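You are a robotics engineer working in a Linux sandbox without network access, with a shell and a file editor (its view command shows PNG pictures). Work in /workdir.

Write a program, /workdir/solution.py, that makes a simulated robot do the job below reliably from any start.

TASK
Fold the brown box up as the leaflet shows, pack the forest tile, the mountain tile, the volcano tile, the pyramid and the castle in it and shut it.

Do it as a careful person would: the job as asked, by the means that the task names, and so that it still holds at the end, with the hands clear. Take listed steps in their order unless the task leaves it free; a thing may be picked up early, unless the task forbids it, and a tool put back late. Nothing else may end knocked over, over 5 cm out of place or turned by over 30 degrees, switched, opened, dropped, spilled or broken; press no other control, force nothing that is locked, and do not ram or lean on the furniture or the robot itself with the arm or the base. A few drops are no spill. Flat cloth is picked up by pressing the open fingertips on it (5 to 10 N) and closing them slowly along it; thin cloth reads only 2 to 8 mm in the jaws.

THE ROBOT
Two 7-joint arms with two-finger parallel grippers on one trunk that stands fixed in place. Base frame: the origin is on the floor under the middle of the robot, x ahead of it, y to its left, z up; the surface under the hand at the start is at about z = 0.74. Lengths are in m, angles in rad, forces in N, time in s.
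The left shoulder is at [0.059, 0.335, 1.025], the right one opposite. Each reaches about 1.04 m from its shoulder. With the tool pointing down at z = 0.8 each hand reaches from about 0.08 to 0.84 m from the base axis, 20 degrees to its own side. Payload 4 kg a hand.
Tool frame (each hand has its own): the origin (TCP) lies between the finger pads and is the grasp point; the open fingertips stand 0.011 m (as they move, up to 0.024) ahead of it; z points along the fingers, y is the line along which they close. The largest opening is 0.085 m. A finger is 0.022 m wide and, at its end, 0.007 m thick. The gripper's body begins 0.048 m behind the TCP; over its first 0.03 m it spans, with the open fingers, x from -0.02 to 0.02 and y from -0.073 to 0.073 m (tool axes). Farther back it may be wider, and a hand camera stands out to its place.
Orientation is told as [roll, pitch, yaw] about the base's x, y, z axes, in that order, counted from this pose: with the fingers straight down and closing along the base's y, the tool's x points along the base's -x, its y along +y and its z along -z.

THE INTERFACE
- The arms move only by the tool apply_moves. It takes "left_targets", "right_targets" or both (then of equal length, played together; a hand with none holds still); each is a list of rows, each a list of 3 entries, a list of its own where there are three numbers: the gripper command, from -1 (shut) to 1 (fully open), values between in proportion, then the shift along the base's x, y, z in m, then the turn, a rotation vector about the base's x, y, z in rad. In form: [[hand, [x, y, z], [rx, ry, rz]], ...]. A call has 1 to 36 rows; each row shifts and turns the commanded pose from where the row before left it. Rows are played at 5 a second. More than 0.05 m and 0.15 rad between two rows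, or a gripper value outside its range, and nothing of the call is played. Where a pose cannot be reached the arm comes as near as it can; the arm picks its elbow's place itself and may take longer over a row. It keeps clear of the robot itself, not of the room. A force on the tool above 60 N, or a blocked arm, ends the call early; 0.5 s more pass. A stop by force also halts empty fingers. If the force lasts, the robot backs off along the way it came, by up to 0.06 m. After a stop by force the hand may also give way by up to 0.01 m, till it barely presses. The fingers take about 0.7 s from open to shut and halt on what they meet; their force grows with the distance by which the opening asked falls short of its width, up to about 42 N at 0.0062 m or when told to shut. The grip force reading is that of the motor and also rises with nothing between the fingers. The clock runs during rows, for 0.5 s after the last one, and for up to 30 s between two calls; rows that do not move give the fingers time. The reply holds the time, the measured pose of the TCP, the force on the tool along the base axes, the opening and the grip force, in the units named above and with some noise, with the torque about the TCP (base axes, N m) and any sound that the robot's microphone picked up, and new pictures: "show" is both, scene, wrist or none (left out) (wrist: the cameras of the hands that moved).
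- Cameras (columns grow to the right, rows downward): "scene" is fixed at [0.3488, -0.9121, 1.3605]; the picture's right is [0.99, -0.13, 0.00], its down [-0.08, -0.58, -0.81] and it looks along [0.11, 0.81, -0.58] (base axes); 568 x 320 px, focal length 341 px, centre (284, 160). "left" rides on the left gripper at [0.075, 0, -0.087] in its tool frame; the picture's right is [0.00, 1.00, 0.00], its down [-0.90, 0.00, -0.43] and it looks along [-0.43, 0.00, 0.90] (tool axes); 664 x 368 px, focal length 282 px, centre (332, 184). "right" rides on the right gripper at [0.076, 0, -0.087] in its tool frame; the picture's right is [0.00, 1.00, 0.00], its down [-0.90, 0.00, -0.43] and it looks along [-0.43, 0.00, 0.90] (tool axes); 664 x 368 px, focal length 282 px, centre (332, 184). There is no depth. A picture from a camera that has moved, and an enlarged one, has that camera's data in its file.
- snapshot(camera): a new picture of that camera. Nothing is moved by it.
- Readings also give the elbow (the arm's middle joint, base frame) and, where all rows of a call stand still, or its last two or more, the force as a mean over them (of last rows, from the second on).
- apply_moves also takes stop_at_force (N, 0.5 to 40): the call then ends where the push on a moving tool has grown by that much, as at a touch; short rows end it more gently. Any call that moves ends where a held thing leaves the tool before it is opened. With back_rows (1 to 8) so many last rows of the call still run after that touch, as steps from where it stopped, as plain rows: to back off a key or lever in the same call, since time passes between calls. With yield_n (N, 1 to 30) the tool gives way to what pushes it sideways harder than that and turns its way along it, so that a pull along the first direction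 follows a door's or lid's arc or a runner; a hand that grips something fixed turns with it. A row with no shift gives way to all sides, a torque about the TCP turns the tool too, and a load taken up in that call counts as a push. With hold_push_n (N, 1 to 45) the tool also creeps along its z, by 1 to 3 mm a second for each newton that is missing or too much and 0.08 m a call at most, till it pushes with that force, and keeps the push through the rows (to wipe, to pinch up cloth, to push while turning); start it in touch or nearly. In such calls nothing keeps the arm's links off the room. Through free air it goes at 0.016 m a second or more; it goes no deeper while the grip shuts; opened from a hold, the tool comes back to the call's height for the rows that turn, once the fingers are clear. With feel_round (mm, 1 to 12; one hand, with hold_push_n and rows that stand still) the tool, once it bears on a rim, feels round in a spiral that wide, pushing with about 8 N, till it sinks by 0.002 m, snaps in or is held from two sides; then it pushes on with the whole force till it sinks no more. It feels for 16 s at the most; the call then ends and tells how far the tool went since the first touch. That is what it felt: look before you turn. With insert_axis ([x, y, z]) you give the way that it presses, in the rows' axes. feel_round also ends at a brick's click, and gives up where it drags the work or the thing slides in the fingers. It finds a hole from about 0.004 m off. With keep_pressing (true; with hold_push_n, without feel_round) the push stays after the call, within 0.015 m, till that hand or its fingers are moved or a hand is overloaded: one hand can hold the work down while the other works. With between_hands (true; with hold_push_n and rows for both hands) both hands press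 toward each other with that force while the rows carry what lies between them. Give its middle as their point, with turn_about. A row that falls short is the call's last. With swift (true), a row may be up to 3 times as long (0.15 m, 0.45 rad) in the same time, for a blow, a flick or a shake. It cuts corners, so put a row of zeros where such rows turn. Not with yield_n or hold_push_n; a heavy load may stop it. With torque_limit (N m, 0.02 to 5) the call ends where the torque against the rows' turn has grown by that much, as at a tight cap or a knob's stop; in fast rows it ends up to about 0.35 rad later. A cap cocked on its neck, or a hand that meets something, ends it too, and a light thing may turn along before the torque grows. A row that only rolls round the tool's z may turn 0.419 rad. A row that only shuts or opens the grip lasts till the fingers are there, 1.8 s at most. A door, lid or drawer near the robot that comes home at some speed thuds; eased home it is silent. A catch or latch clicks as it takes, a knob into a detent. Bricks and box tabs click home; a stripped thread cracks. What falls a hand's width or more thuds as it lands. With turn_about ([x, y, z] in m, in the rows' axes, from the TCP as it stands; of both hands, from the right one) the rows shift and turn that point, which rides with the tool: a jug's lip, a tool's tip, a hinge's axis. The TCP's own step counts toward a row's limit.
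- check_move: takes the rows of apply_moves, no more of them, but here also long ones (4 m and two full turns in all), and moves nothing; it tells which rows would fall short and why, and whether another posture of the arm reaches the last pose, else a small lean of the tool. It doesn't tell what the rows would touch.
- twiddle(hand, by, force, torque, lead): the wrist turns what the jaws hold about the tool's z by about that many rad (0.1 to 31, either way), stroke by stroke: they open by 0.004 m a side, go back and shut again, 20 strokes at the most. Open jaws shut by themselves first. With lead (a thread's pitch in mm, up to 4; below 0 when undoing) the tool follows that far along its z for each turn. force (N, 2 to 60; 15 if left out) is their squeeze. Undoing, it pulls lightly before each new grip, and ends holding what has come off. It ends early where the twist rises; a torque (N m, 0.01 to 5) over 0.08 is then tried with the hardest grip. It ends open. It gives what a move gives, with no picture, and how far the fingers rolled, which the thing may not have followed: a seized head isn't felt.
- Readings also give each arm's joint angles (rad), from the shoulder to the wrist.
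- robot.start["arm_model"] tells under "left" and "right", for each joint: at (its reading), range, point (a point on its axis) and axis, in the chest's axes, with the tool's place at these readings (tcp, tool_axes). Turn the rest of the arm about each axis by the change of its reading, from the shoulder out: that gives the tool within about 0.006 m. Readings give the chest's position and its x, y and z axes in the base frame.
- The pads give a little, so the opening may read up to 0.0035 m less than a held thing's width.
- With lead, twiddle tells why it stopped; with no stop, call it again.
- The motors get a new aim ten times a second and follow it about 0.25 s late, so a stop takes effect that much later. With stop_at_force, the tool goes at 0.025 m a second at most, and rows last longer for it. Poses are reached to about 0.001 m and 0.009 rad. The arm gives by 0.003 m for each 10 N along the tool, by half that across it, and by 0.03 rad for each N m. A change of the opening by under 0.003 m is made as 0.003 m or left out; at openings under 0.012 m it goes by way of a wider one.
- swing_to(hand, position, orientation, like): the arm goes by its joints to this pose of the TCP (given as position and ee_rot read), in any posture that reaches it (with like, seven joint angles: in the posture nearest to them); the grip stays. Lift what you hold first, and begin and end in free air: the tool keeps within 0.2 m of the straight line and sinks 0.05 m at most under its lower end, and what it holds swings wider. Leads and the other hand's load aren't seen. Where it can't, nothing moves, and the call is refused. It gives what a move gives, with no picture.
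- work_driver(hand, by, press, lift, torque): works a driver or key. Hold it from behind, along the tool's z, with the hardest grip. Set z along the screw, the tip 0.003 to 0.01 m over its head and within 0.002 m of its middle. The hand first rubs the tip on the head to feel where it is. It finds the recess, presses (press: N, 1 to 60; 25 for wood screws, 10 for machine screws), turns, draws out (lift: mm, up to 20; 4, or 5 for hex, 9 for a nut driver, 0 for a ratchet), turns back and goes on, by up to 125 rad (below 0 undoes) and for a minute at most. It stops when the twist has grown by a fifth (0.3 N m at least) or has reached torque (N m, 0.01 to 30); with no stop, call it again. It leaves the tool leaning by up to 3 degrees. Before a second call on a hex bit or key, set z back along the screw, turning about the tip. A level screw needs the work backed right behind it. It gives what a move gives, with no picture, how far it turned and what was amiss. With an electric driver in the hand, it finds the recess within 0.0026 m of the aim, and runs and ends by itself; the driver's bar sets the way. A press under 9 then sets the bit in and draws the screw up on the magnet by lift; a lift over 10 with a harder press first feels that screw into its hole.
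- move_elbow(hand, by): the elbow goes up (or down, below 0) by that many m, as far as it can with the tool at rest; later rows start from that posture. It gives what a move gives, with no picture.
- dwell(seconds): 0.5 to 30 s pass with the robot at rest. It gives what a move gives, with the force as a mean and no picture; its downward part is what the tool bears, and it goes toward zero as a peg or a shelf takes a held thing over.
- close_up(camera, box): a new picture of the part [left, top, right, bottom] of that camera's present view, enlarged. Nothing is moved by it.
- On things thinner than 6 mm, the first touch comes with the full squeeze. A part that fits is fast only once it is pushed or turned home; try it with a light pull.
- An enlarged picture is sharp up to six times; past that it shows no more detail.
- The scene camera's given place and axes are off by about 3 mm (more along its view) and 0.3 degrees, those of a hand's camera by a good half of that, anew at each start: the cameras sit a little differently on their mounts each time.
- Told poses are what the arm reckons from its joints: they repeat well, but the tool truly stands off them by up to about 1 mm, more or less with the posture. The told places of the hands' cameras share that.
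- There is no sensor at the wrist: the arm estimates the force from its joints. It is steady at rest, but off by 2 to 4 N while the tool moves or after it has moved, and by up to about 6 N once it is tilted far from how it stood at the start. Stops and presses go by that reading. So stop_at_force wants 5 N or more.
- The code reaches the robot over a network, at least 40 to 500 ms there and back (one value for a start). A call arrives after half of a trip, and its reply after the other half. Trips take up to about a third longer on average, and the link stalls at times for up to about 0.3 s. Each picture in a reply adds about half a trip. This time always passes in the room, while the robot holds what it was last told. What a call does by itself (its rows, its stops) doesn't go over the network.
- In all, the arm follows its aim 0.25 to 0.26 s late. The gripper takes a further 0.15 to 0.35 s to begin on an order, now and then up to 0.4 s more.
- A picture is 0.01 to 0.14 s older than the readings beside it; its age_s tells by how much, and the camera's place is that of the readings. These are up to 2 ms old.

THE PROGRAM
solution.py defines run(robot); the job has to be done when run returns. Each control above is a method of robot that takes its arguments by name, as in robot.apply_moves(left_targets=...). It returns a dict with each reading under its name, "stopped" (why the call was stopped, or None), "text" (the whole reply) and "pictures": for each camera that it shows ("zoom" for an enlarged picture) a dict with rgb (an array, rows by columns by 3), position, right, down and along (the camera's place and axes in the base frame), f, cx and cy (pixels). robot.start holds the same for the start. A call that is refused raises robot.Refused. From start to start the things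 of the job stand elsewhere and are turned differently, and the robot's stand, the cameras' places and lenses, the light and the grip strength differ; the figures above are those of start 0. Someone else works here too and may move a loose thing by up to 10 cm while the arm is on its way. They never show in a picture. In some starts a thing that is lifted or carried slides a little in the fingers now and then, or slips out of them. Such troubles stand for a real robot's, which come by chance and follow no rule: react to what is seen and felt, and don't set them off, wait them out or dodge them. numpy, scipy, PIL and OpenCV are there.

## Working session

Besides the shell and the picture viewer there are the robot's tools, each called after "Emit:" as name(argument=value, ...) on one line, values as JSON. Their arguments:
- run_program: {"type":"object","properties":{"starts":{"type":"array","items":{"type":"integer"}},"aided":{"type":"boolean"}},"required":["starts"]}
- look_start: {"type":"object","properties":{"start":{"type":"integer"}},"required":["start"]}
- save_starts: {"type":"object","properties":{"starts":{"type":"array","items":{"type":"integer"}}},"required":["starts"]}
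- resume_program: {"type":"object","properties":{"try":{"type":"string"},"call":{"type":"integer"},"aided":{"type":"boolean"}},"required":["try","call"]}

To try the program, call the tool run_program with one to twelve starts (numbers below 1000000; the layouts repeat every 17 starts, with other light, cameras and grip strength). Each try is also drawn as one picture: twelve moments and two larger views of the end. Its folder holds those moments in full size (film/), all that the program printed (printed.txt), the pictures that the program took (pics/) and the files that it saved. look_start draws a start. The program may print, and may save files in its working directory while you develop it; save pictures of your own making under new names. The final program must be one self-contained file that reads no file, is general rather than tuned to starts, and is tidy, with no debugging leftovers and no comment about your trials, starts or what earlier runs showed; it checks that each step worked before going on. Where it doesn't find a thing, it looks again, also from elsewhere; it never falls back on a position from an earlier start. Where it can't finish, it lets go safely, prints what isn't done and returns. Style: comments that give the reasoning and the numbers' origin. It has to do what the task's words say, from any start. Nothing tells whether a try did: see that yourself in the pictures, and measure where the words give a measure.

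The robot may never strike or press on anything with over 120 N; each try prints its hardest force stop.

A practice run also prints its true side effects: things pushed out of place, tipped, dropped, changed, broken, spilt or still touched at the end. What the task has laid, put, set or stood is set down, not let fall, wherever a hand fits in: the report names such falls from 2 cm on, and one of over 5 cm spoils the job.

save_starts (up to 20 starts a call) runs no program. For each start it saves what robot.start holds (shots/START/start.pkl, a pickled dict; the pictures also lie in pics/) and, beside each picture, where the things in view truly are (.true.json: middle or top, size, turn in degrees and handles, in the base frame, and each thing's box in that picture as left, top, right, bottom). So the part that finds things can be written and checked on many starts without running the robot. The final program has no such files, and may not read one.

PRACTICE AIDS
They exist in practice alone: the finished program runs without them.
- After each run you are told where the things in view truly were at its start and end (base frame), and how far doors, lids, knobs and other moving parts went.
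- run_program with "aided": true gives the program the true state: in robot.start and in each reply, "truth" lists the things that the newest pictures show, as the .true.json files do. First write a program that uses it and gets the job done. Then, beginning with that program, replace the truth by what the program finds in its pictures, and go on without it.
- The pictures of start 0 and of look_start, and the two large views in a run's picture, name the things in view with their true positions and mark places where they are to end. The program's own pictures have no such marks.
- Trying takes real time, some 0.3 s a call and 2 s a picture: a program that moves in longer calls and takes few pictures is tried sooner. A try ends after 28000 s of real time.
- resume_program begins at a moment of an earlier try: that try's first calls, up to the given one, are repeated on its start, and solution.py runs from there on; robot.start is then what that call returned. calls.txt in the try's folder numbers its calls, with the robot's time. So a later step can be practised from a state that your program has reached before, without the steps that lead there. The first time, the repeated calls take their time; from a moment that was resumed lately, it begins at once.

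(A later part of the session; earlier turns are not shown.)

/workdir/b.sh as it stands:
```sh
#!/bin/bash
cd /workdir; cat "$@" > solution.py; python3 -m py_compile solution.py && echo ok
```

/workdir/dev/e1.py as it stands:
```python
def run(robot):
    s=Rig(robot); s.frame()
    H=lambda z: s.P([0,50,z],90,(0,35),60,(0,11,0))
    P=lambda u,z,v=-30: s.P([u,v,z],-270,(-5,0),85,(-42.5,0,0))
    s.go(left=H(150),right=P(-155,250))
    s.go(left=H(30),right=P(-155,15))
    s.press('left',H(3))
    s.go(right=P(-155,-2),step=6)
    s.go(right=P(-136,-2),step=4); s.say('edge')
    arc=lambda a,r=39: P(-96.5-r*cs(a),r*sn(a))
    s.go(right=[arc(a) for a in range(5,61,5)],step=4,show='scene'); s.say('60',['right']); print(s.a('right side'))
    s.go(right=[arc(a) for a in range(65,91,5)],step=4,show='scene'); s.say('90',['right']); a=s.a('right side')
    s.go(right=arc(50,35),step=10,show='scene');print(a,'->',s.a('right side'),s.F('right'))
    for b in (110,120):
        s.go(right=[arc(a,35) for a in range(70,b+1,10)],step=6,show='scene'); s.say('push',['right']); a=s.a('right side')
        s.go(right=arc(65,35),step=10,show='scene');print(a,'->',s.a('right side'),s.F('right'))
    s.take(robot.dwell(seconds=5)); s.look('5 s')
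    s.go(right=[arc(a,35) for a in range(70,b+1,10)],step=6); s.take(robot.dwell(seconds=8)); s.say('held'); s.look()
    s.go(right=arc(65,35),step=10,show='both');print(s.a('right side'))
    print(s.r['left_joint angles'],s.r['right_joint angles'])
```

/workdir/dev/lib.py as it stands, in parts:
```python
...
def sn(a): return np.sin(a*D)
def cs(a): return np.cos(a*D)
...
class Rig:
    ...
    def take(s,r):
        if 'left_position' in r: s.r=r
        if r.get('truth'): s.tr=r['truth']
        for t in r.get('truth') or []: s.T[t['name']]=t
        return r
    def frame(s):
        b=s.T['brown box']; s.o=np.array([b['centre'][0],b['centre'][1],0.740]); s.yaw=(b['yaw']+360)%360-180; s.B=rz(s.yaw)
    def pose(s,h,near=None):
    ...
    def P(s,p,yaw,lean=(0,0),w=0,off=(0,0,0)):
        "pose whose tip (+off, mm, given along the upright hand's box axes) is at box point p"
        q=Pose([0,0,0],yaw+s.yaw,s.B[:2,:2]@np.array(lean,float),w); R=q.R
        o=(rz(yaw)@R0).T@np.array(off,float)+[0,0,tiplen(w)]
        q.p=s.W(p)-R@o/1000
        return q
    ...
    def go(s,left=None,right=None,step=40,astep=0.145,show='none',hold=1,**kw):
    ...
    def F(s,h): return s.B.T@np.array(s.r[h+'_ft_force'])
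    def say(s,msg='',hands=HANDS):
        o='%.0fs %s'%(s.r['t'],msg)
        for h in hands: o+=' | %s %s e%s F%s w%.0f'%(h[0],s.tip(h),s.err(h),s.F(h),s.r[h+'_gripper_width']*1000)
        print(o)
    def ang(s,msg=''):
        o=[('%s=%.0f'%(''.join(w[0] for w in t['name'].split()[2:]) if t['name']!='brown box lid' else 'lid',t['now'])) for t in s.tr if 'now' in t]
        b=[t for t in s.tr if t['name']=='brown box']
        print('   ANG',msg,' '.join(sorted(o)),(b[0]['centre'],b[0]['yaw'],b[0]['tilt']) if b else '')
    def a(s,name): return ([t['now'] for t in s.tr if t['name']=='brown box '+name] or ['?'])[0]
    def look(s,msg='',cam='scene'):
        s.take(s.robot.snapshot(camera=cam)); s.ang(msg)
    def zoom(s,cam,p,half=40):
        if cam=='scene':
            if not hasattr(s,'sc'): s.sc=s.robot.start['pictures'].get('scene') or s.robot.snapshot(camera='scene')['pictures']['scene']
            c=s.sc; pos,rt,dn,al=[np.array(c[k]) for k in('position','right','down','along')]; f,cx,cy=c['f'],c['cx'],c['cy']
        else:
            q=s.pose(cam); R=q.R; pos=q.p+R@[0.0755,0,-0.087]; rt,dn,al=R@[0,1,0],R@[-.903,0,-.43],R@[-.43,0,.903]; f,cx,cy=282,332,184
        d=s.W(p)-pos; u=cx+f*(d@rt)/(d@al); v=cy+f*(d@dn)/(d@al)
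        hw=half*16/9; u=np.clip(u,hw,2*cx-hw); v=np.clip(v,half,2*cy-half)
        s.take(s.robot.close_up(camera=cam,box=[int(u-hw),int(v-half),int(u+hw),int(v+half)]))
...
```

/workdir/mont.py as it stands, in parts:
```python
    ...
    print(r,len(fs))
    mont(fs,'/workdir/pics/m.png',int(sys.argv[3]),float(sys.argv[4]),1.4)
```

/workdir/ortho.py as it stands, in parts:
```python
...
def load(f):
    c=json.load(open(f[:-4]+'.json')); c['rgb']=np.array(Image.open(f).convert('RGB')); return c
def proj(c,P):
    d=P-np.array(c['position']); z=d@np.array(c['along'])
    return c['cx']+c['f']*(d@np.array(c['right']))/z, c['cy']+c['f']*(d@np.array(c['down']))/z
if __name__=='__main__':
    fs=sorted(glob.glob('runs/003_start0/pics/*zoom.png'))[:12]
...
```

```bash
cd /workdir
cat > lay.py <<'E'
import numpy as np, json, cv2, pickle
from PIL import Image
from ortho import proj
def truth(i):
    T={}
    for c in ['scene','left','right']:
        for t in json.load(open(f'/workdir/shots/{i}/pics/000_{c}.true.json'))['things']: T[t['name']]=t
    return T
if __name__=='__main__':
  tiles=[]
  for i in range(17):
    T=truth(i); b=T['brown box']; a=np.radians(b['yaw']+180); B=np.array([[np.cos(a),-np.sin(a)],[np.sin(a),np.cos(a)]])
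    st=pickle.load(open(f'shots/{i}/start.pkl','rb'))
    s=2.5
    V,U=np.meshgrid(np.arange(500,-450,-s),np.arange(350,-350,-s))
    xy=np.stack([U,V],-1)@B.T/1000+b['centre'][:2]; P=np.dstack([xy,np.full(U.shape,0.741)])
    out=np.zeros(U.shape+(3,),'u1')
    for cam in('scene','left','right'):
        c=st['pictures'][cam]; u,v=proj(c,P); h,w=c['rgb'].shape[:2]
        im=cv2.remap(c['rgb'],(u-.5).astype('f4'),(v-.5).astype('f4'),cv2.INTER_LINEAR)
        ok=(u>0)&(u<w)&(v>0)&(v<h)
        if cam!='scene': ok&=(v<215)|((abs(u-332)<95)&(v<350))
        out[ok]=im[ok]
    out=(255*(out/255)**0.7).astype('u1')
    px=lambda u,v:(int((500-v)/s),int((350-u)/s))
    for u in(200,-200): cv2.line(out,px(u,500),px(u,-450),(255,0,0))
    cv2.line(out,px(350,250),px(-350,250),(255,0,0))
    for sh in((0.06,0.33),(0.06,-0.33)):
        q=B.T@(np.array(sh)-b['centre'][:2])*1000; cv2.circle(out,px(*q),int(720/s),(0,255,255) if sh[1]>0 else (0,0,255))
    cv2.putText(out,str(i),(3,15),0,0.6,(255,255,0),2)
    tiles.append(out)
    print(i,np.round(st['right_position'],2),np.round(st['left_position'],2),st['right_ee_rot'],st['right_joint angles'][6],st['left_joint angles'][6],st['chest position'],round(st['pictures']['right']['f']))
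  tiles+= [tiles[0]*0]*3
  Image.fromarray(np.vstack([np.hstack(tiles[k*5:k*5+5]) for k in range(4)])).save('pics/m.png')
E
python3 lay.py
```

```text
0 [ 0.45 -0.11  1.08] [0.47 0.28 1.08] [0.0, 0.0, 0.0] 2.494 2.916 [-0.0001, 0.0001, 1.0248] 282
1 [ 0.44 -0.13  1.06] [0.51 0.19 1.02] [0.0, 0.0, 0.004] 2.461 2.56 [-0.0, -0.0, 1.0247] 282
2 [ 0.47 -0.28  1.06] [0.5  0.21 1.  ] [0.002, 0.0, 0.0] 2.44 2.62 [0.0, -0.0, 1.0249] 282
3 [ 0.53 -0.12  1.01] [0.5  0.42 1.02] [0.0, 0.0, 0.0] 2.515 -2.733 [0.0, -0.0, 1.0249] 282
4 [ 0.5  -0.2   0.98] [0.49 0.23 0.97] [0.0, 0.0, 0.0] 2.482 2.615 [0.0001, -0.0, 1.025] 282
5 [ 0.49 -0.23  1.06] [0.48 0.25 1.  ] [0.0, -0.002, 0.002] 2.461 2.759 [0.0, -0.0001, 1.0248] 282
6 [ 0.51 -0.2   0.98] [0.5  0.22 0.97] [0.0, 0.0, 0.0] 2.447 2.601 [0.0, 0.0001, 1.025] 282
7 [ 0.5  -0.21  1.06] [0.43 0.16 1.06] [0.0, 0.0, 0.0] 2.506 2.564 [0.0, 0.0001, 1.0249] 282
8 [ 0.45 -0.09  1.06] [0.46 0.29 1.07] [-0.001, 0.0, 0.005] 2.456 2.251 [0.0001, 0.0001, 1.0247] 282
9 [ 0.51 -0.18  1.03] [0.48 0.26 1.07] [0.0, 0.0, -0.002] 2.494 2.801 [0.0001, 0.0, 1.0247] 282
10 [0.37 0.03 1.04] [0.48 0.58 1.02] [0.002, 0.002, 0.0] 2.314 -2.405 [-0.0, 0.0, 1.0246] 282
11 [ 0.43 -0.17  1.08] [0.49 0.23 0.99] [0.0, -0.001, 0.0] 2.51 2.679 [0.0001, 0.0001, 1.025] 282
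12 [ 0.5  -0.22  1.06] [0.5 0.2 1. ] [0.0, 0.0, 0.0] 2.459 2.496 [-0.0, -0.0002, 1.0247] 282
13 [ 0.53 -0.33  1.  ] [0.51 0.2  0.98] [0.0, 0.0, 0.0] 2.615 2.592 [0.0001, -0.0, 1.0249] 282
14 [ 0.53 -0.13  0.99] [0.46 0.29 1.08] [0.002, 0.0, 0.002] 2.443 2.705 [-0.0002, -0.0, 1.0246] 282
15 [ 0.46 -0.06  1.02] [0.47 0.5  1.04] [0.0, 0.0, 0.0] 2.436 -2.512 [0.0002, -0.0001, 1.0248] 282
16 [ 0.37 -0.04  1.08] [0.44 0.5  1.06] [0.0, -0.001, 0.002] 2.361 -2.484 [0.0001, 0.0002, 1.0249] 282
```

View /workdir/pics/m.png

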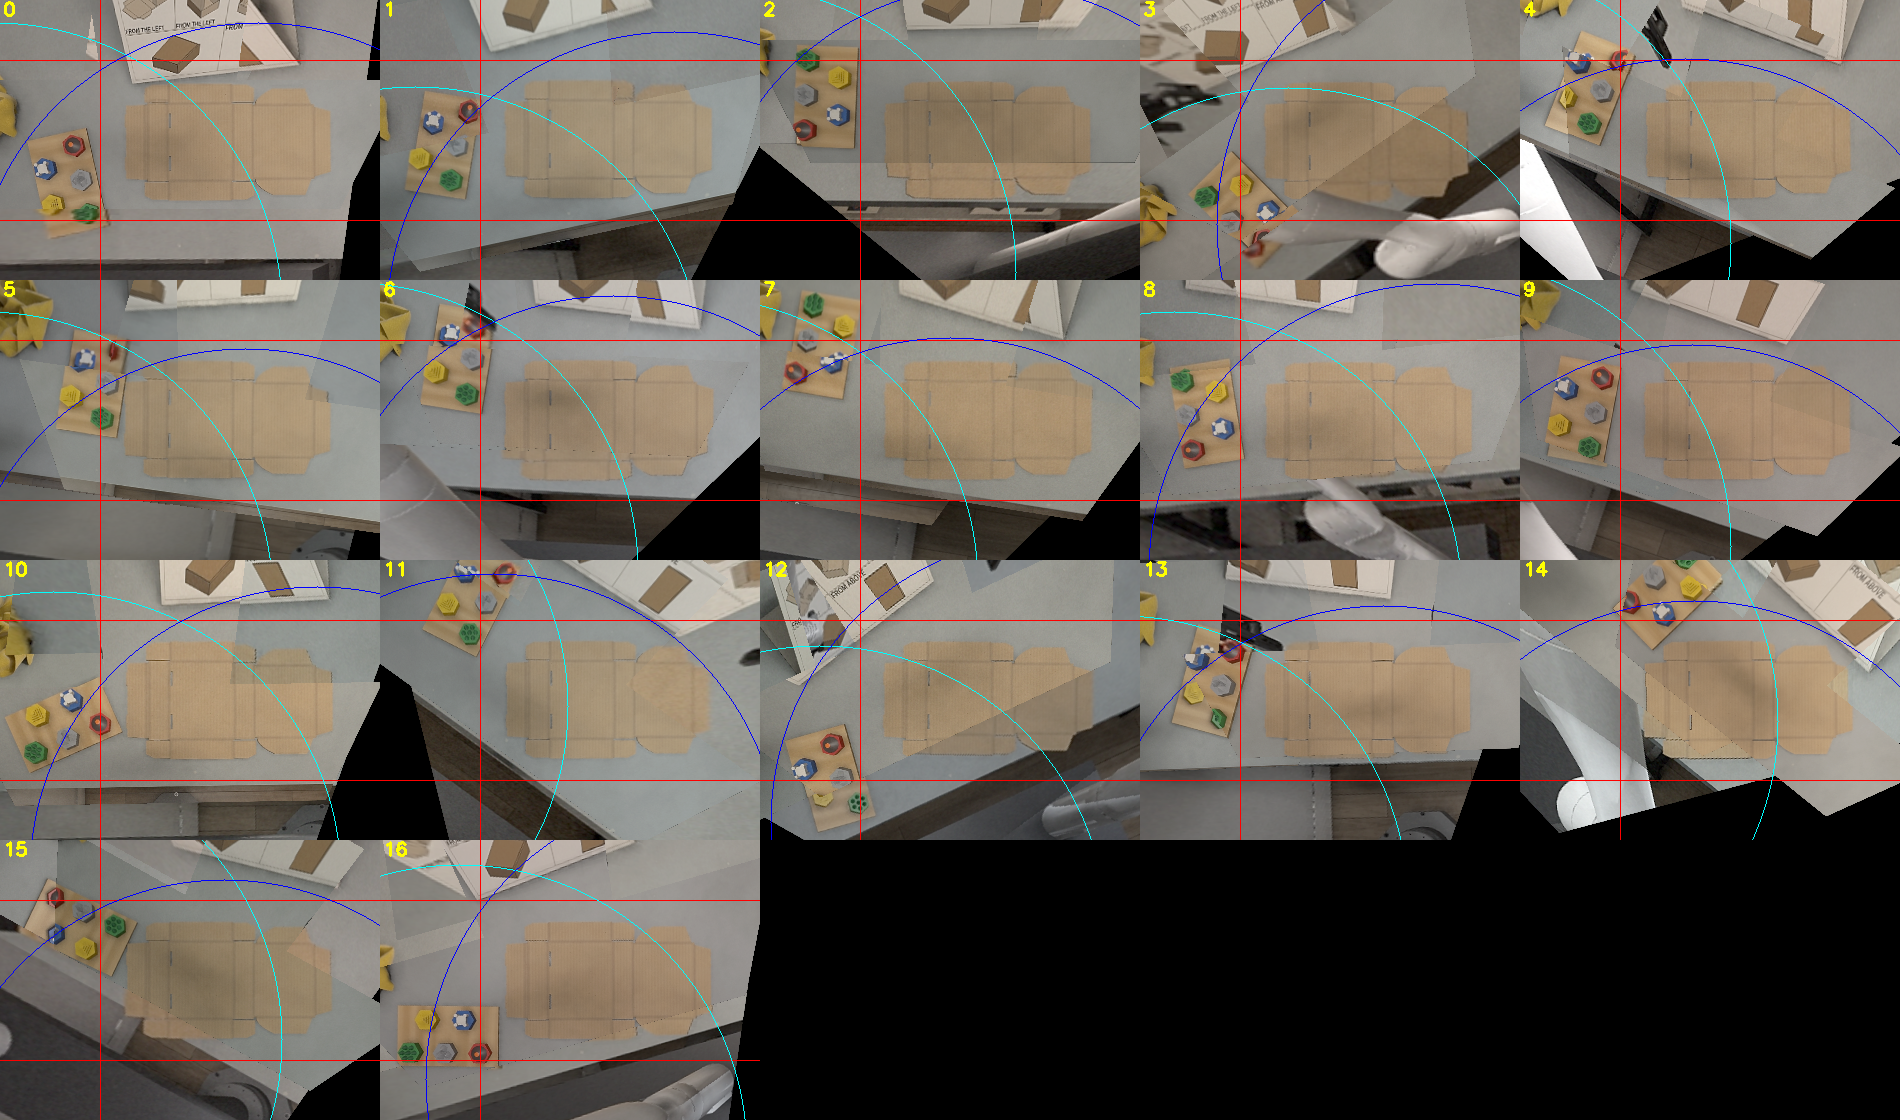

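```bash
cd /workdir
cat > dev/e2.py <<'E'
def run(robot):
    s=Rig(robot); s.T['brown box']={'centre':[0.488,-0.185],'yaw':-179}; s.frame()
    P=lambda u,z,v=-30: s.P([u,v,z],-270,(-5,0),85,(-42.5,0,0))
    arc=lambda a,r=39: P(-96.5-r*cs(a),r*sn(a))
    out=lambda: s.go(right=[arc(60,35),P(-140,20)],step=15,show='scene')
    for b,r,t in ((130,37,0),(130,37,0),(130,37,15),(180,42,0),(195,45,0)):
        s.go(right=[P(-115,20)]+[arc(a,r) for a in range(70,b+1,5 if b>150 else 20)],step=15,show='scene'); s.say('push',['right']); s.ang(); a=s.a('right side')
        if t: robot.dwell(seconds=t)
        s.go(right=[arc(a,r+(a>150)*5) for a in range(b,70,-20)],step=20,hold=0)
        out();print(a,'->',s.a('right side'),s.F('right'))
E
./b.sh dev/lib.py dev/e2.py
```

```text
ok
```

Emit:
resume_program(try="013_start0", call=13, aided=true)

```text
start 0: the program ran to its end; ended at 83 s after 16 calls; force stops 0; side effects: tile box is still touched; tile box right side is still touched; picture: runs/015_start0/film.png
truly, at the start (base frame, m): brown box middle [0.485, -0.185, 0.741], turned -180.0 degrees; forest tile middle [0.307, 0.087, 0.756], turned -167.0 degrees; brown box inside top [0.485, -0.186, 0.743], turned -180.0 degrees; mountain tile middle [0.39, 0.106, 0.756], turned -167.0 degrees; volcano tile middle [0.473, 0.124, 0.756], turned -167.0 degrees; pyramid middle [0.329, 0.174, 0.756], turned -167.0 degrees; castle middle [0.417, 0.193, 0.756], turned -167.0 degrees; brown box front wall middle [0.485, -0.078, 0.741], turned to -0.0 degrees (shut 90.0, open 0.0); brown box wall top middle [0.485, -0.051, 0.741], turned to -0.0 degrees (shut 90.0, open 0.0); flannel middle [0.576, 0.35, 0.756], its own corners [[0.692, 0.4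, 0.741], [0.628, 0.317, 0.741], [0.498, 0.281, 0.741], [0.502, 0.431, 0.741]], 33% lying open; brown box right front ear middle [0.364, -0.078, 0.741], turned to -0.0 degrees (shut 90.0, open 0.0); brown box inner wall middle [0.485, -0.023, 0.741], turned to -0.0 degrees (shut 90.0, open 0.0); brown box right side middle [0.364, -0.185, 0.741], turned to 0.0 degrees (shut 90.0, open 0.0); tile board middle [0.382, 0.145, 0.743], turned -77.0 degrees; brown box left front ear middle [0.606, -0.077, 0.741], turned to -0.0 degrees (shut 90.0, open 0.0); brown box left side middle [0.606, -0.184, 0.741], turned to 0.0 degrees (shut 90.0, open 0.0)
truly, at the end (base frame, m): brown box middle [0.489, -0.185, 0.741], turned -179.0 degrees; forest tile middle [0.307, 0.087, 0.756], turned -167.0 degrees; brown box inside top [0.489, -0.186, 0.743], turned -179.0 degrees; volcano tile middle [0.473, 0.124, 0.756], turned -167.0 degrees; pyramid middle [0.329, 0.174, 0.756], turned -167.0 degrees; brown box right side middle [0.41, -0.186, 0.759], turned to 135.3 degrees (shut 90.0, open 0.0); brown box front wall middle [0.488, -0.078, 0.742], turned to 0.1 degrees (shut 90.0, open 0.0); brown box right back ear middle [0.398, -0.284, 0.772], turned to -42.4 degrees (shut 90.0, open 0.0); brown box right front ear middle [0.396, -0.085, 0.772], turned to -39.4 degrees (shut 90.0, open 0.0); brown box inner wall middle [0.487, -0.023, 0.742], turned to -0.0 degrees (shut 90.0, open 0.0); brown box back wall middle [0.491, -0.291, 0.742], turned to 0.2 degrees (shut 90.0, open 0.0); brown box left side middle [0.61, -0.183, 0.742], turned to 0.1 degrees (shut 90.0, open 0.0); brown box left front ear middle [0.609, -0.076, 0.742], turned to 0.0 degrees (shut 90.0, open 0.0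); brown box right lid wing middle [0.381, -0.397, 0.742], turned to 0.0 degrees (shut 90.0, open 0.0); brown box left back ear middle [0.612, -0.289, 0.742], turned to 0.1 degrees (shut 90.0, open 0.0); brown box lid middle [0.492, -0.392, 0.742], turned to -0.2 degrees (shut 90.0, open 0.0)
truly, parts that move: brown box front wall turns from 90 (shut) to 0 (open) degrees: -0 at the start, -0 to 0.1 on the way, 0.1 at the end; brown box wall top turns from 90 (shut) to 0 (open) degrees: -0 at the start, -0 to -0 on the way, -0 at the end; brown box right front ear turns from 90 (shut) to 0 (open) degrees: -0 at the start, -73.2 to -0 on the way, -39.4 at the end; brown box inner wall turns from 90 (shut) to 0 (open) degrees: -0 at the start, -0 to -0 on the way, -0 at the end; brown box right side turns from 90 (shut) to 0 (open) degrees: 0 at the start, 0 to 162 on the way, 135.3 at the end; brown box left front ear turns from 90 (shut) to 0 (open) degrees: -0 at the start, -0 to -0 on the way, 0 at the end; brown box left side turns from 90 (shut) to 0 (open) degrees: 0 at the start, 0 to 0.1 on the way, 0.1 at the end; brown box right back ear turns from 90 (shut) to 0 (open) degrees: 0 at the start, -78.8 to 0 on the way, -42.4 at the end
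32s push | r [-31.6 -30.4  32.8] e[-1.1 -0.3  0.8] F[-4.5 -2.2  0.4] w85
   ANG  bw=0 fw=0 iw=-0 lbe=0 lfe=0 ls=0 rbe=0 rfe=0 rs=129 wt=-0 ([0.488, -0.185, 0.741], -179.0, 0)
128.8 -> 66.1 [-1.5 -0.4  0.7]
37s push | r [-30.9 -29.9  32.4] e[-0.5  0.2  0.4] F[-3.1 -0.6  1.1] w85
   ANG  bw=0 fw=0 iw=-0 lbe=0 lfe=0 ls=0 rbe=0 rfe=0 rs=130 wt=-0 ([0.488, -0.185, 0.741], -179.0, 0)
129.7 -> 70.0 [-1.2 -0.9 -1.1]
43s push | r [-30.6 -29.8  32.4] e[-0.2  0.2  0.4] F[-4.8 -0.3 -0.1] w85
   ANG  bw=0 fw=0 iw=-0 lbe=0 lfe=0 ls=0 rbe=0 rfe=0 rs=130 wt=-0 ([0.488, -0.185, 0.741], -179.0, 0)
129.7 -> 77.1 [-1.1 -0.9 -1. ]
69s push | r [-17.6 -29.4  14.6] e[-5.   0.6 10.9] F[-16.5  -2.5  28.1] w87
   ANG  bw=0 fw=0 iw=-0 lfe=0 ls=0 rbe=-78 rfe=-72 rs=161 wt=-0 ([0.489, -0.185, 0.741], -179.0, 0)
161.1 -> 134.9 [-1.5 -1.1 -1.3]
79s push | r [-15.7 -29.1  13.3] e[-4.4  0.9 21.3] F[-15.   -2.5  49.7] w87
   ANG  bw=0 fw=0 iw=-0 lfe=0 ls=0 rbe=-79 rfe=-73 rs=162 wt=-0 ([0.489, -0.185, 0.741], -179.0, 0)
162.0 -> 135.3 [-1.  -0.1 -1.3]
```

```bash
cd /workdir; cat > dev/e2.py <<'E'
def run(robot):
    s=Rig(robot); s.T['brown box']={'centre':[0.488,-0.185],'yaw':-179}; s.frame()
    P=lambda u,z,v=-30: s.P([u,v,z],-270,(-5,0),85,(-42.5,0,0))
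    arc=lambda a,r=39: P(-96.5-r*cs(a),r*sn(a))
    out=lambda: s.go(right=[arc(60,35),P(-130,25)],step=15,show='scene')
    for b,r,t in ((145,40,3),(145,40,10),(145,40,30)):
        s.go(right=[P(-115,20)]+[arc(a,r) for a in np.linspace(70,b,5)],step=15,show='scene'); s.say('push',['right']); s.ang(); a=s.a('right side')
        if t: robot.dwell(seconds=t)
        s.go(right=[arc(a,r) for a in range(b,70,-20)],step=20,hold=0)
        out();print(a,'->',s.a('right side'),s.F('right'))
    robot.dwell(seconds=20); s.look()
E
./b.sh dev/lib.py dev/e2.py
```

```text
ok
```

Emit:
resume_program(try="013_start0", call=13, aided=true)

```text
start 0: the program ran to its end; ended at 114 s after 14 calls; force stops 0; side effects: tile box is still touched; tile box right side is still touched; picture: runs/016_start0/film.png
truly, at the start (base frame, m): brown box middle [0.485, -0.185, 0.741], turned -180.0 degrees; forest tile middle [0.307, 0.087, 0.756], turned -167.0 degrees; brown box inside top [0.485, -0.186, 0.743], turned -180.0 degrees; mountain tile middle [0.39, 0.106, 0.756], turned -167.0 degrees; volcano tile middle [0.473, 0.124, 0.756], turned -167.0 degrees; pyramid middle [0.329, 0.174, 0.756], turned -167.0 degrees; castle middle [0.417, 0.193, 0.756], turned -167.0 degrees; brown box front wall middle [0.485, -0.078, 0.741], turned to -0.0 degrees (shut 90.0, open 0.0); brown box wall top middle [0.485, -0.051, 0.741], turned to -0.0 degrees (shut 90.0, open 0.0); flannel middle [0.576, 0.35, 0.756], its own corners [[0.692, 0.4, 0.741], [0.628, 0.317, 0.741], [0.498, 0.281, 0.741], [0.502, 0.431, 0.741]], 33% lying open; brown box right front ear middle [0.364, -0.078, 0.741], turned to -0.0 degrees (shut 90.0, open 0.0); brown box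 inner wall middle [0.485, -0.023, 0.741], turned to -0.0 degrees (shut 90.0, open 0.0); brown box right side middle [0.364, -0.185, 0.741], turned to 0.0 degrees (shut 90.0, open 0.0); tile board middle [0.382, 0.145, 0.743], turned -77.0 degrees; brown box left front ear middle [0.606, -0.077, 0.741], turned to -0.0 degrees (shut 90.0, open 0.0); brown box left side middle [0.606, -0.184, 0.741], turned to 0.0 degrees (shut 90.0, open 0.0)
truly, at the end (base frame, m): brown box middle [0.49, -0.185, 0.741], turned -179.0 degrees; forest tile middle [0.307, 0.087, 0.756], turned -167.0 degrees; brown box inside top [0.49, -0.186, 0.743], turned -179.0 degrees; pyramid middle [0.329, 0.174, 0.756], turned -167.0 degrees; brown box right side middle [0.411, -0.186, 0.759], turned to 135.7 degrees (shut 90.0, open 0.0); brown box front wall middle [0.488, -0.078, 0.742], turned to 0.1 degrees (shut 90.0, open 0.0); brown box right back ear middle [0.41, -0.291, 0.761], turned to -6.3 degrees (shut 90.0, open 0.0); brown box right front ear middle [0.407, -0.078, 0.761], turned to -6.3 degrees (shut 90.0, open 0.0); brown box inner wall middle [0.488, -0.023, 0.742], turned to -0.0 degrees (shut 90.0, open 0.0); brown box back wall middle [0.491, -0.291, 0.741], turned to 0.1 degrees (shut 90.0, open 0.0); brown box left side middle [0.611, -0.183, 0.742], turned to 0.1 degrees (shut 90.0, open 0.0); brown box left front ear middle [0.609, -0.076, 0.742], turned to 0.0 degrees (shut 90.0, open 0.0); brown box right lid wing middle [0.381, -0.396, 0.742], turned to 0.0 degrees (shut 90.0, open 0.0); brown box left back ear middle [0.612, -0.289, 0.742], turned to 0.1 degrees (shut 90.0, open 0.0); brown box lid middle [0.492, -0.392, 0.742], turned to -0.1 degrees (shut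 90.0, open 0.0); brown box left lid wing middle [0.603, -0.394, 0.742], turned to -0.0 degrees (shut 90.0, open 0.0)
truly, parts that move: brown box front wall turns from 90 (shut) to 0 (open) degrees: -0 at the start, -0 to 0.1 on the way, 0.1 at the end; brown box wall top turns from 90 (shut) to 0 (open) degrees: -0 at the start, -0 to -0 on the way, -0 at the end; brown box right front ear turns from 90 (shut) to 0 (open) degrees: -0 at the start, -18.2 to -0 on the way, -6.3 at the end; brown box inner wall turns from 90 (shut) to 0 (open) degrees: -0 at the start, -0 to -0 on the way, -0 at the end; brown box right side turns from 90 (shut) to 0 (open) degrees: 0 at the start, 0 to 142.6 on the way, 135.7 at the end; brown box left front ear turns from 90 (shut) to 0 (open) degrees: -0 at the start, -0 to -0 on the way, 0 at the end; brown box left side turns from 90 (shut) to 0 (open) degrees: 0 at the start, 0 to 0.1 on the way, 0.1 at the end; brown box right back ear turns from 90 (shut) to 0 (open) degrees: 0 at the start, -18.2 to 0 on the way, -6.3 at the end
32s push | r [-23.8 -30.   30.1] e[-2.3  0.   3.5] F[-7.3 -1.5  6.8] w86
   ANG  bw=0 fw=0 iw=-0 lbe=0 lfe=0 ls=0 rbe=-9 rfe=-9 rs=139 wt=-0 ([0.488, -0.185, 0.741], -179.0, 0)
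139.4 -> 80.4 [-1.3 -0.9 -1.4]
42s push | r [-23.6 -30.5  28.7] e[-2.  -0.5  2.1] F[-8.2 -0.1  6.8] w86
   ANG  bw=0 fw=0 iw=-0 lbe=0 lfe=0 ls=0 rbe=-12 rfe=-12 rs=141 wt=-0 ([0.489, -0.185, 0.741], -179.0, 0)
140.8 -> 84.9 [-1.3  0.2 -1.6]
59s push | r [-22.9 -29.9  28.3] e[-1.4  0.1  1.7] F[-6.   0.5  5.3] w86
   ANG  bw=0 fw=0 iw=-0 lbe=0 lfe=0 ls=0 rbe=-16 rfe=-16 rs=142 wt=-0 ([0.489, -0.185, 0.741], -179.0, 0)
142.0 -> 135.7 [-0.2 -1.6 -1.7]
   ANG  bw=0 fw=0 iw=-0 lbe=0 lfe=0 lid=-0 ls=0 rbe=-6 rfe=-6 rlw=0 rs=136 wt=-0 ([0.49, -0.185, 0.741], -179.0, 0)
```

```bash
cd /workdir && cat dev/lib.py && cat dev/e1.py && cat dev/e2.py && ls runs
```

```text
import numpy as np, json
from collections import namedtuple
from scipy.spatial.transform import Rotation as Rot
np.set_printoptions(precision=1,suppress=True,linewidth=200)
R0=np.diag([-1.,1,-1])
D=np.pi/180
HANDS=('left','right')
def rv(v): return Rot.from_rotvec(v).as_matrix()
def rz(a): return rv([0,0,a*D])
def rx(a): return rv([a*D,0,0])
def ry(a): return rv([0,a*D,0])
def tiplen(w): return np.interp(w,[0,20,40,60,85],[24,23.7,22,18.7,11])
def sn(a): return np.sin(a*D)
def cs(a): return np.cos(a*D)
# hand pose in base frame: tcp (m), yaw (deg, wound), lean vector (deg; way the wrist leans), opening (mm)
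class Pose:
    def __init__(s,p,yaw,lean,w): s.p=np.array(p,float); s.yaw=yaw; s.lean=np.array(lean,float); s.w=w
    @property
    def R(s): return rv([-s.lean[1]*D,s.lean[0]*D,0])@rz(s.yaw)@R0
    def mix(s,o,t): return Pose(s.p+(o.p-s.p)*t,s.yaw+(o.yaw-s.yaw)*t,s.lean+(o.lean-s.lean)*t,o.w)
    def moved(s,d,w=None): return Pose(s.p+np.array(d)/1000,s.yaw,s.lean,s.w if w is None else w)
def split(R,near):
    a=-R[:,2]; n=np.hypot(a[0],a[1]); lean=a[:2]/max(n,1e-9)*np.arctan2(n,a[2])/D
    Y=rv([-lean[1]*D,lean[0]*D,0]).T@R@R0; yaw=np.arctan2(Y[1,0],Y[0,0])/D
    return yaw+360*np.round((near-yaw)/360),lean
class Rig:
    def __init__(s,robot):
        s.robot=robot; s.r=robot.start; s.T={}; s.tr=[]
        s.take(s.r); s.cmd={}
        for h,sg in(('left',1),('right',-1)):
            q7=s.r[h+'_joint angles'][6]/D
            s.cmd[h]=s.pose(h,sg*(180-q7))
            if s.cmd[h].w>84: s.cmd[h].w=85
            if s.cmd[h].w<2: s.cmd[h].w=0
    def take(s,r):
        if 'left_position' in r: s.r=r
        if r.get('truth'): s.tr=r['truth']
        for t in r.get('truth') or []: s.T[t['name']]=t
        return r
    def frame(s):
        b=s.T['brown box']; s.o=np.array([b['centre'][0],b['centre'][1],0.740]); s.yaw=(b['yaw']+360)%360-180; s.B=rz(s.yaw)
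    def pose(s,h,near=None):
        R=Rot.from_euler('xyz',s.r[h+'_ee_rot']).as_matrix()@R0
        yaw,lean=split(R,s.cmd[h].yaw if near is None else near)
        return Pose(s.r[h+'_position'],yaw,lean,s.r[h+'_gripper_width']*1000)
    def W(s,p): return s.o+s.B@np.array(p,float)/1000
    def P(s,p,yaw,lean=(0,0),w=0,off=(0,0,0)):
        "pose whose tip (+off, mm, given along the upright hand's box axes) is at box point p"
        q=Pose([0,0,0],yaw+s.yaw,s.B[:2,:2]@np.array(lean,float),w); R=q.R
        o=(rz(yaw)@R0).T@np.array(off,float)+[0,0,tiplen(w)]
        q.p=s.W(p)-R@o/1000
        return q
    def steps(s,h,way,step,astep):
        a=s.cmd[h]; out=[]
        for b in way:
            dy=abs(b.yaw-a.yaw)*D; dl=np.linalg.norm(b.lean-a.lean)*D
            n=max(1,int(np.ceil(max(np.linalg.norm(b.p-a.p)*1000/step,np.hypot(dy,dl)*1.1/astep)-1e-9)))
            out+=[a.mix(b,(k+1)/n) for k in range(n)]; a=b
        return out
    def go(s,left=None,right=None,step=40,astep=0.145,show='none',hold=1,**kw):
        ways={h:([w] if isinstance(w,Pose) else w) for h,w in(('left',left),('right',right)) if w is not None}
        st={h:s.steps(h,w,step,astep) for h,w in ways.items()}
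        n=max(len(r) for r in st.values())+hold
        for h in st: st[h]+=[st[h][-1]]*(n-len(st[h]))
        for i in range(0,n,36):
            rows={}
            for h in st:
                rows[h]=[]; a=s.cmd[h]
                for b in st[h][i:i+36]:
                    rows[h].append([float(np.clip(b.w/42.5-1,-1,1)),(b.p-a.p).tolist(),Rot.from_matrix(b.R@a.R.T).as_rotvec().tolist()]); a=b
                s.cmd[h]=a
            r=s.take(s.robot.apply_moves(**{h+'_targets':rows[h] for h in rows},show=show if i+36>=n else 'none',**kw))
            if r['stopped']:
                print('  STOP',r['stopped'][:150])
                for h in st: w=s.cmd[h].w; s.cmd[h]=s.pose(h); s.cmd[h].w=w
                break
        ex=[l for l in r['text'].split('\n') if not l.startswith(('t:','left_','right_','chest','truth','left joints','right joints')) and l.strip() and l!=r['stopped']]
        if ex: print('  TXT',' / '.join(ex)[:200])
        return r
    def tip(s,h):
        q=s.pose(h); return s.B.T@(q.p+q.R[:,2]*tiplen(q.w)/1000-s.o)*1000
    def err(s,h): return s.B.T@(s.pose(h).p-s.cmd[h].p)*1000
    def F(s,h): return s.B.T@np.array(s.r[h+'_ft_force'])
    def say(s,msg='',hands=HANDS):
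        o='%.0fs %s'%(s.r['t'],msg)
        for h in hands: o+=' | %s %s e%s F%s w%.0f'%(h[0],s.tip(h),s.err(h),s.F(h),s.r[h+'_gripper_width']*1000)
        print(o)
    def ang(s,msg=''):
        o=[('%s=%.0f'%(''.join(w[0] for w in t['name'].split()[2:]) if t['name']!='brown box lid' else 'lid',t['now'])) for t in s.tr if 'now' in t]
        b=[t for t in s.tr if t['name']=='brown box']
        print('   ANG',msg,' '.join(sorted(o)),(b[0]['centre'],b[0]['yaw'],b[0]['tilt']) if b else '')
    def a(s,name): return ([t['now'] for t in s.tr if t['name']=='brown box '+name] or ['?'])[0]
    def look(s,msg='',cam='scene'):
        s.take(s.robot.snapshot(camera=cam)); s.ang(msg)
    def zoom(s,cam,p,half=40):
        if cam=='scene':
            if not hasattr(s,'sc'): s.sc=s.robot.start['pictures'].get('scene') or s.robot.snapshot(camera='scene')['pictures']['scene']
            c=s.sc; pos,rt,dn,al=[np.array(c[k]) for k in('position','right','down','along')]; f,cx,cy=c['f'],c['cx'],c['cy']
        else:
            q=s.pose(cam); R=q.R; pos=q.p+R@[0.0755,0,-0.087]; rt,dn,al=R@[0,1,0],R@[-.903,0,-.43],R@[-.43,0,.903]; f,cx,cy=282,332,184
        d=s.W(p)-pos; u=cx+f*(d@rt)/(d@al); v=cy+f*(d@dn)/(d@al)
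        hw=half*16/9; u=np.clip(u,hw,2*cx-hw); v=np.clip(v,half,2*cy-half)
        s.take(s.robot.close_up(camera=cam,box=[int(u-hw),int(v-half),int(u+hw),int(v+half)]))
    def press(s,h,q,force=35):
        "press down at pose q (tips on the card), cancelling the side force"
        s.go(**{h:q.moved([0,0,10])}); f0=np.array(s.r[h+'_ft_force'])
        s.go(**{h:q.moved([0,0,-6])},step=6)
        for k in range(3):
            f=np.array(s.r[h+'_ft_force'])-f0
            d=np.array([f[0]*0.45,f[1]*0.45,np.clip(-(force-f[2])*0.75,-12,12)])
            s.go(**{h:s.cmd[h].moved(d)},step=5)
        s.say('press',[h])
def run(robot):
    s=Rig(robot); s.frame()
    H=lambda z: s.P([0,50,z],90,(0,35),60,(0,11,0))
    P=lambda u,z,v=-30: s.P([u,v,z],-270,(-5,0),85,(-42.5,0,0))
    s.go(left=H(150),right=P(-155,250))
    s.go(left=H(30),right=P(-155,15))
    s.press('left',H(3))
    s.go(right=P(-155,-2),step=6)
    s.go(right=P(-136,-2),step=4); s.say('edge')
    arc=lambda a,r=39: P(-96.5-r*cs(a),r*sn(a))
    s.go(right=[arc(a) for a in range(5,61,5)],step=4,show='scene'); s.say('60',['right']); print(s.a('right side'))
    s.go(right=[arc(a) for a in range(65,91,5)],step=4,show='scene'); s.say('90',['right']); a=s.a('right side')
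    s.go(right=arc(50,35),step=10,show='scene');print(a,'->',s.a('right side'),s.F('right'))
    for b in (110,120):
        s.go(right=[arc(a,35) for a in range(70,b+1,10)],step=6,show='scene'); s.say('push',['right']); a=s.a('right side')
        s.go(right=arc(65,35),step=10,show='scene');print(a,'->',s.a('right side'),s.F('right'))
    s.take(robot.dwell(seconds=5)); s.look('5 s')
    s.go(right=[arc(a,35) for a in range(70,b+1,10)],step=6); s.take(robot.dwell(seconds=8)); s.say('held'); s.look()
    s.go(right=arc(65,35),step=10,show='both');print(s.a('right side'))
    print(s.r['left_joint angles'],s.r['right_joint angles'])
def run(robot):
    s=Rig(robot); s.T['brown box']={'centre':[0.488,-0.185],'yaw':-179}; s.frame()
    P=lambda u,z,v=-30: s.P([u,v,z],-270,(-5,0),85,(-42.5,0,0))
    arc=lambda a,r=39: P(-96.5-r*cs(a),r*sn(a))
    out=lambda: s.go(right=[arc(60,35),P(-130,25)],step=15,show='scene')
    for b,r,t in ((145,40,3),(145,40,10),(145,40,30)):
        s.go(right=[P(-115,20)]+[arc(a,r) for a in np.linspace(70,b,5)],step=15,show='scene'); s.say('push',['right']); s.ang(); a=s.a('right side')
        if t: robot.dwell(seconds=t)
        s.go(right=[arc(a,r) for a in range(b,70,-20)],step=20,hold=0)
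        out();print(a,'->',s.a('right side'),s.F('right'))
    robot.dwell(seconds=20); s.look()
002_start4
003_start0
004_start0
005_start0
006_start0
007_start0
008_start0
009_start0
010_start0
011_start0
012_start0
013_start0
014_start0
015_start0
016_start0
```

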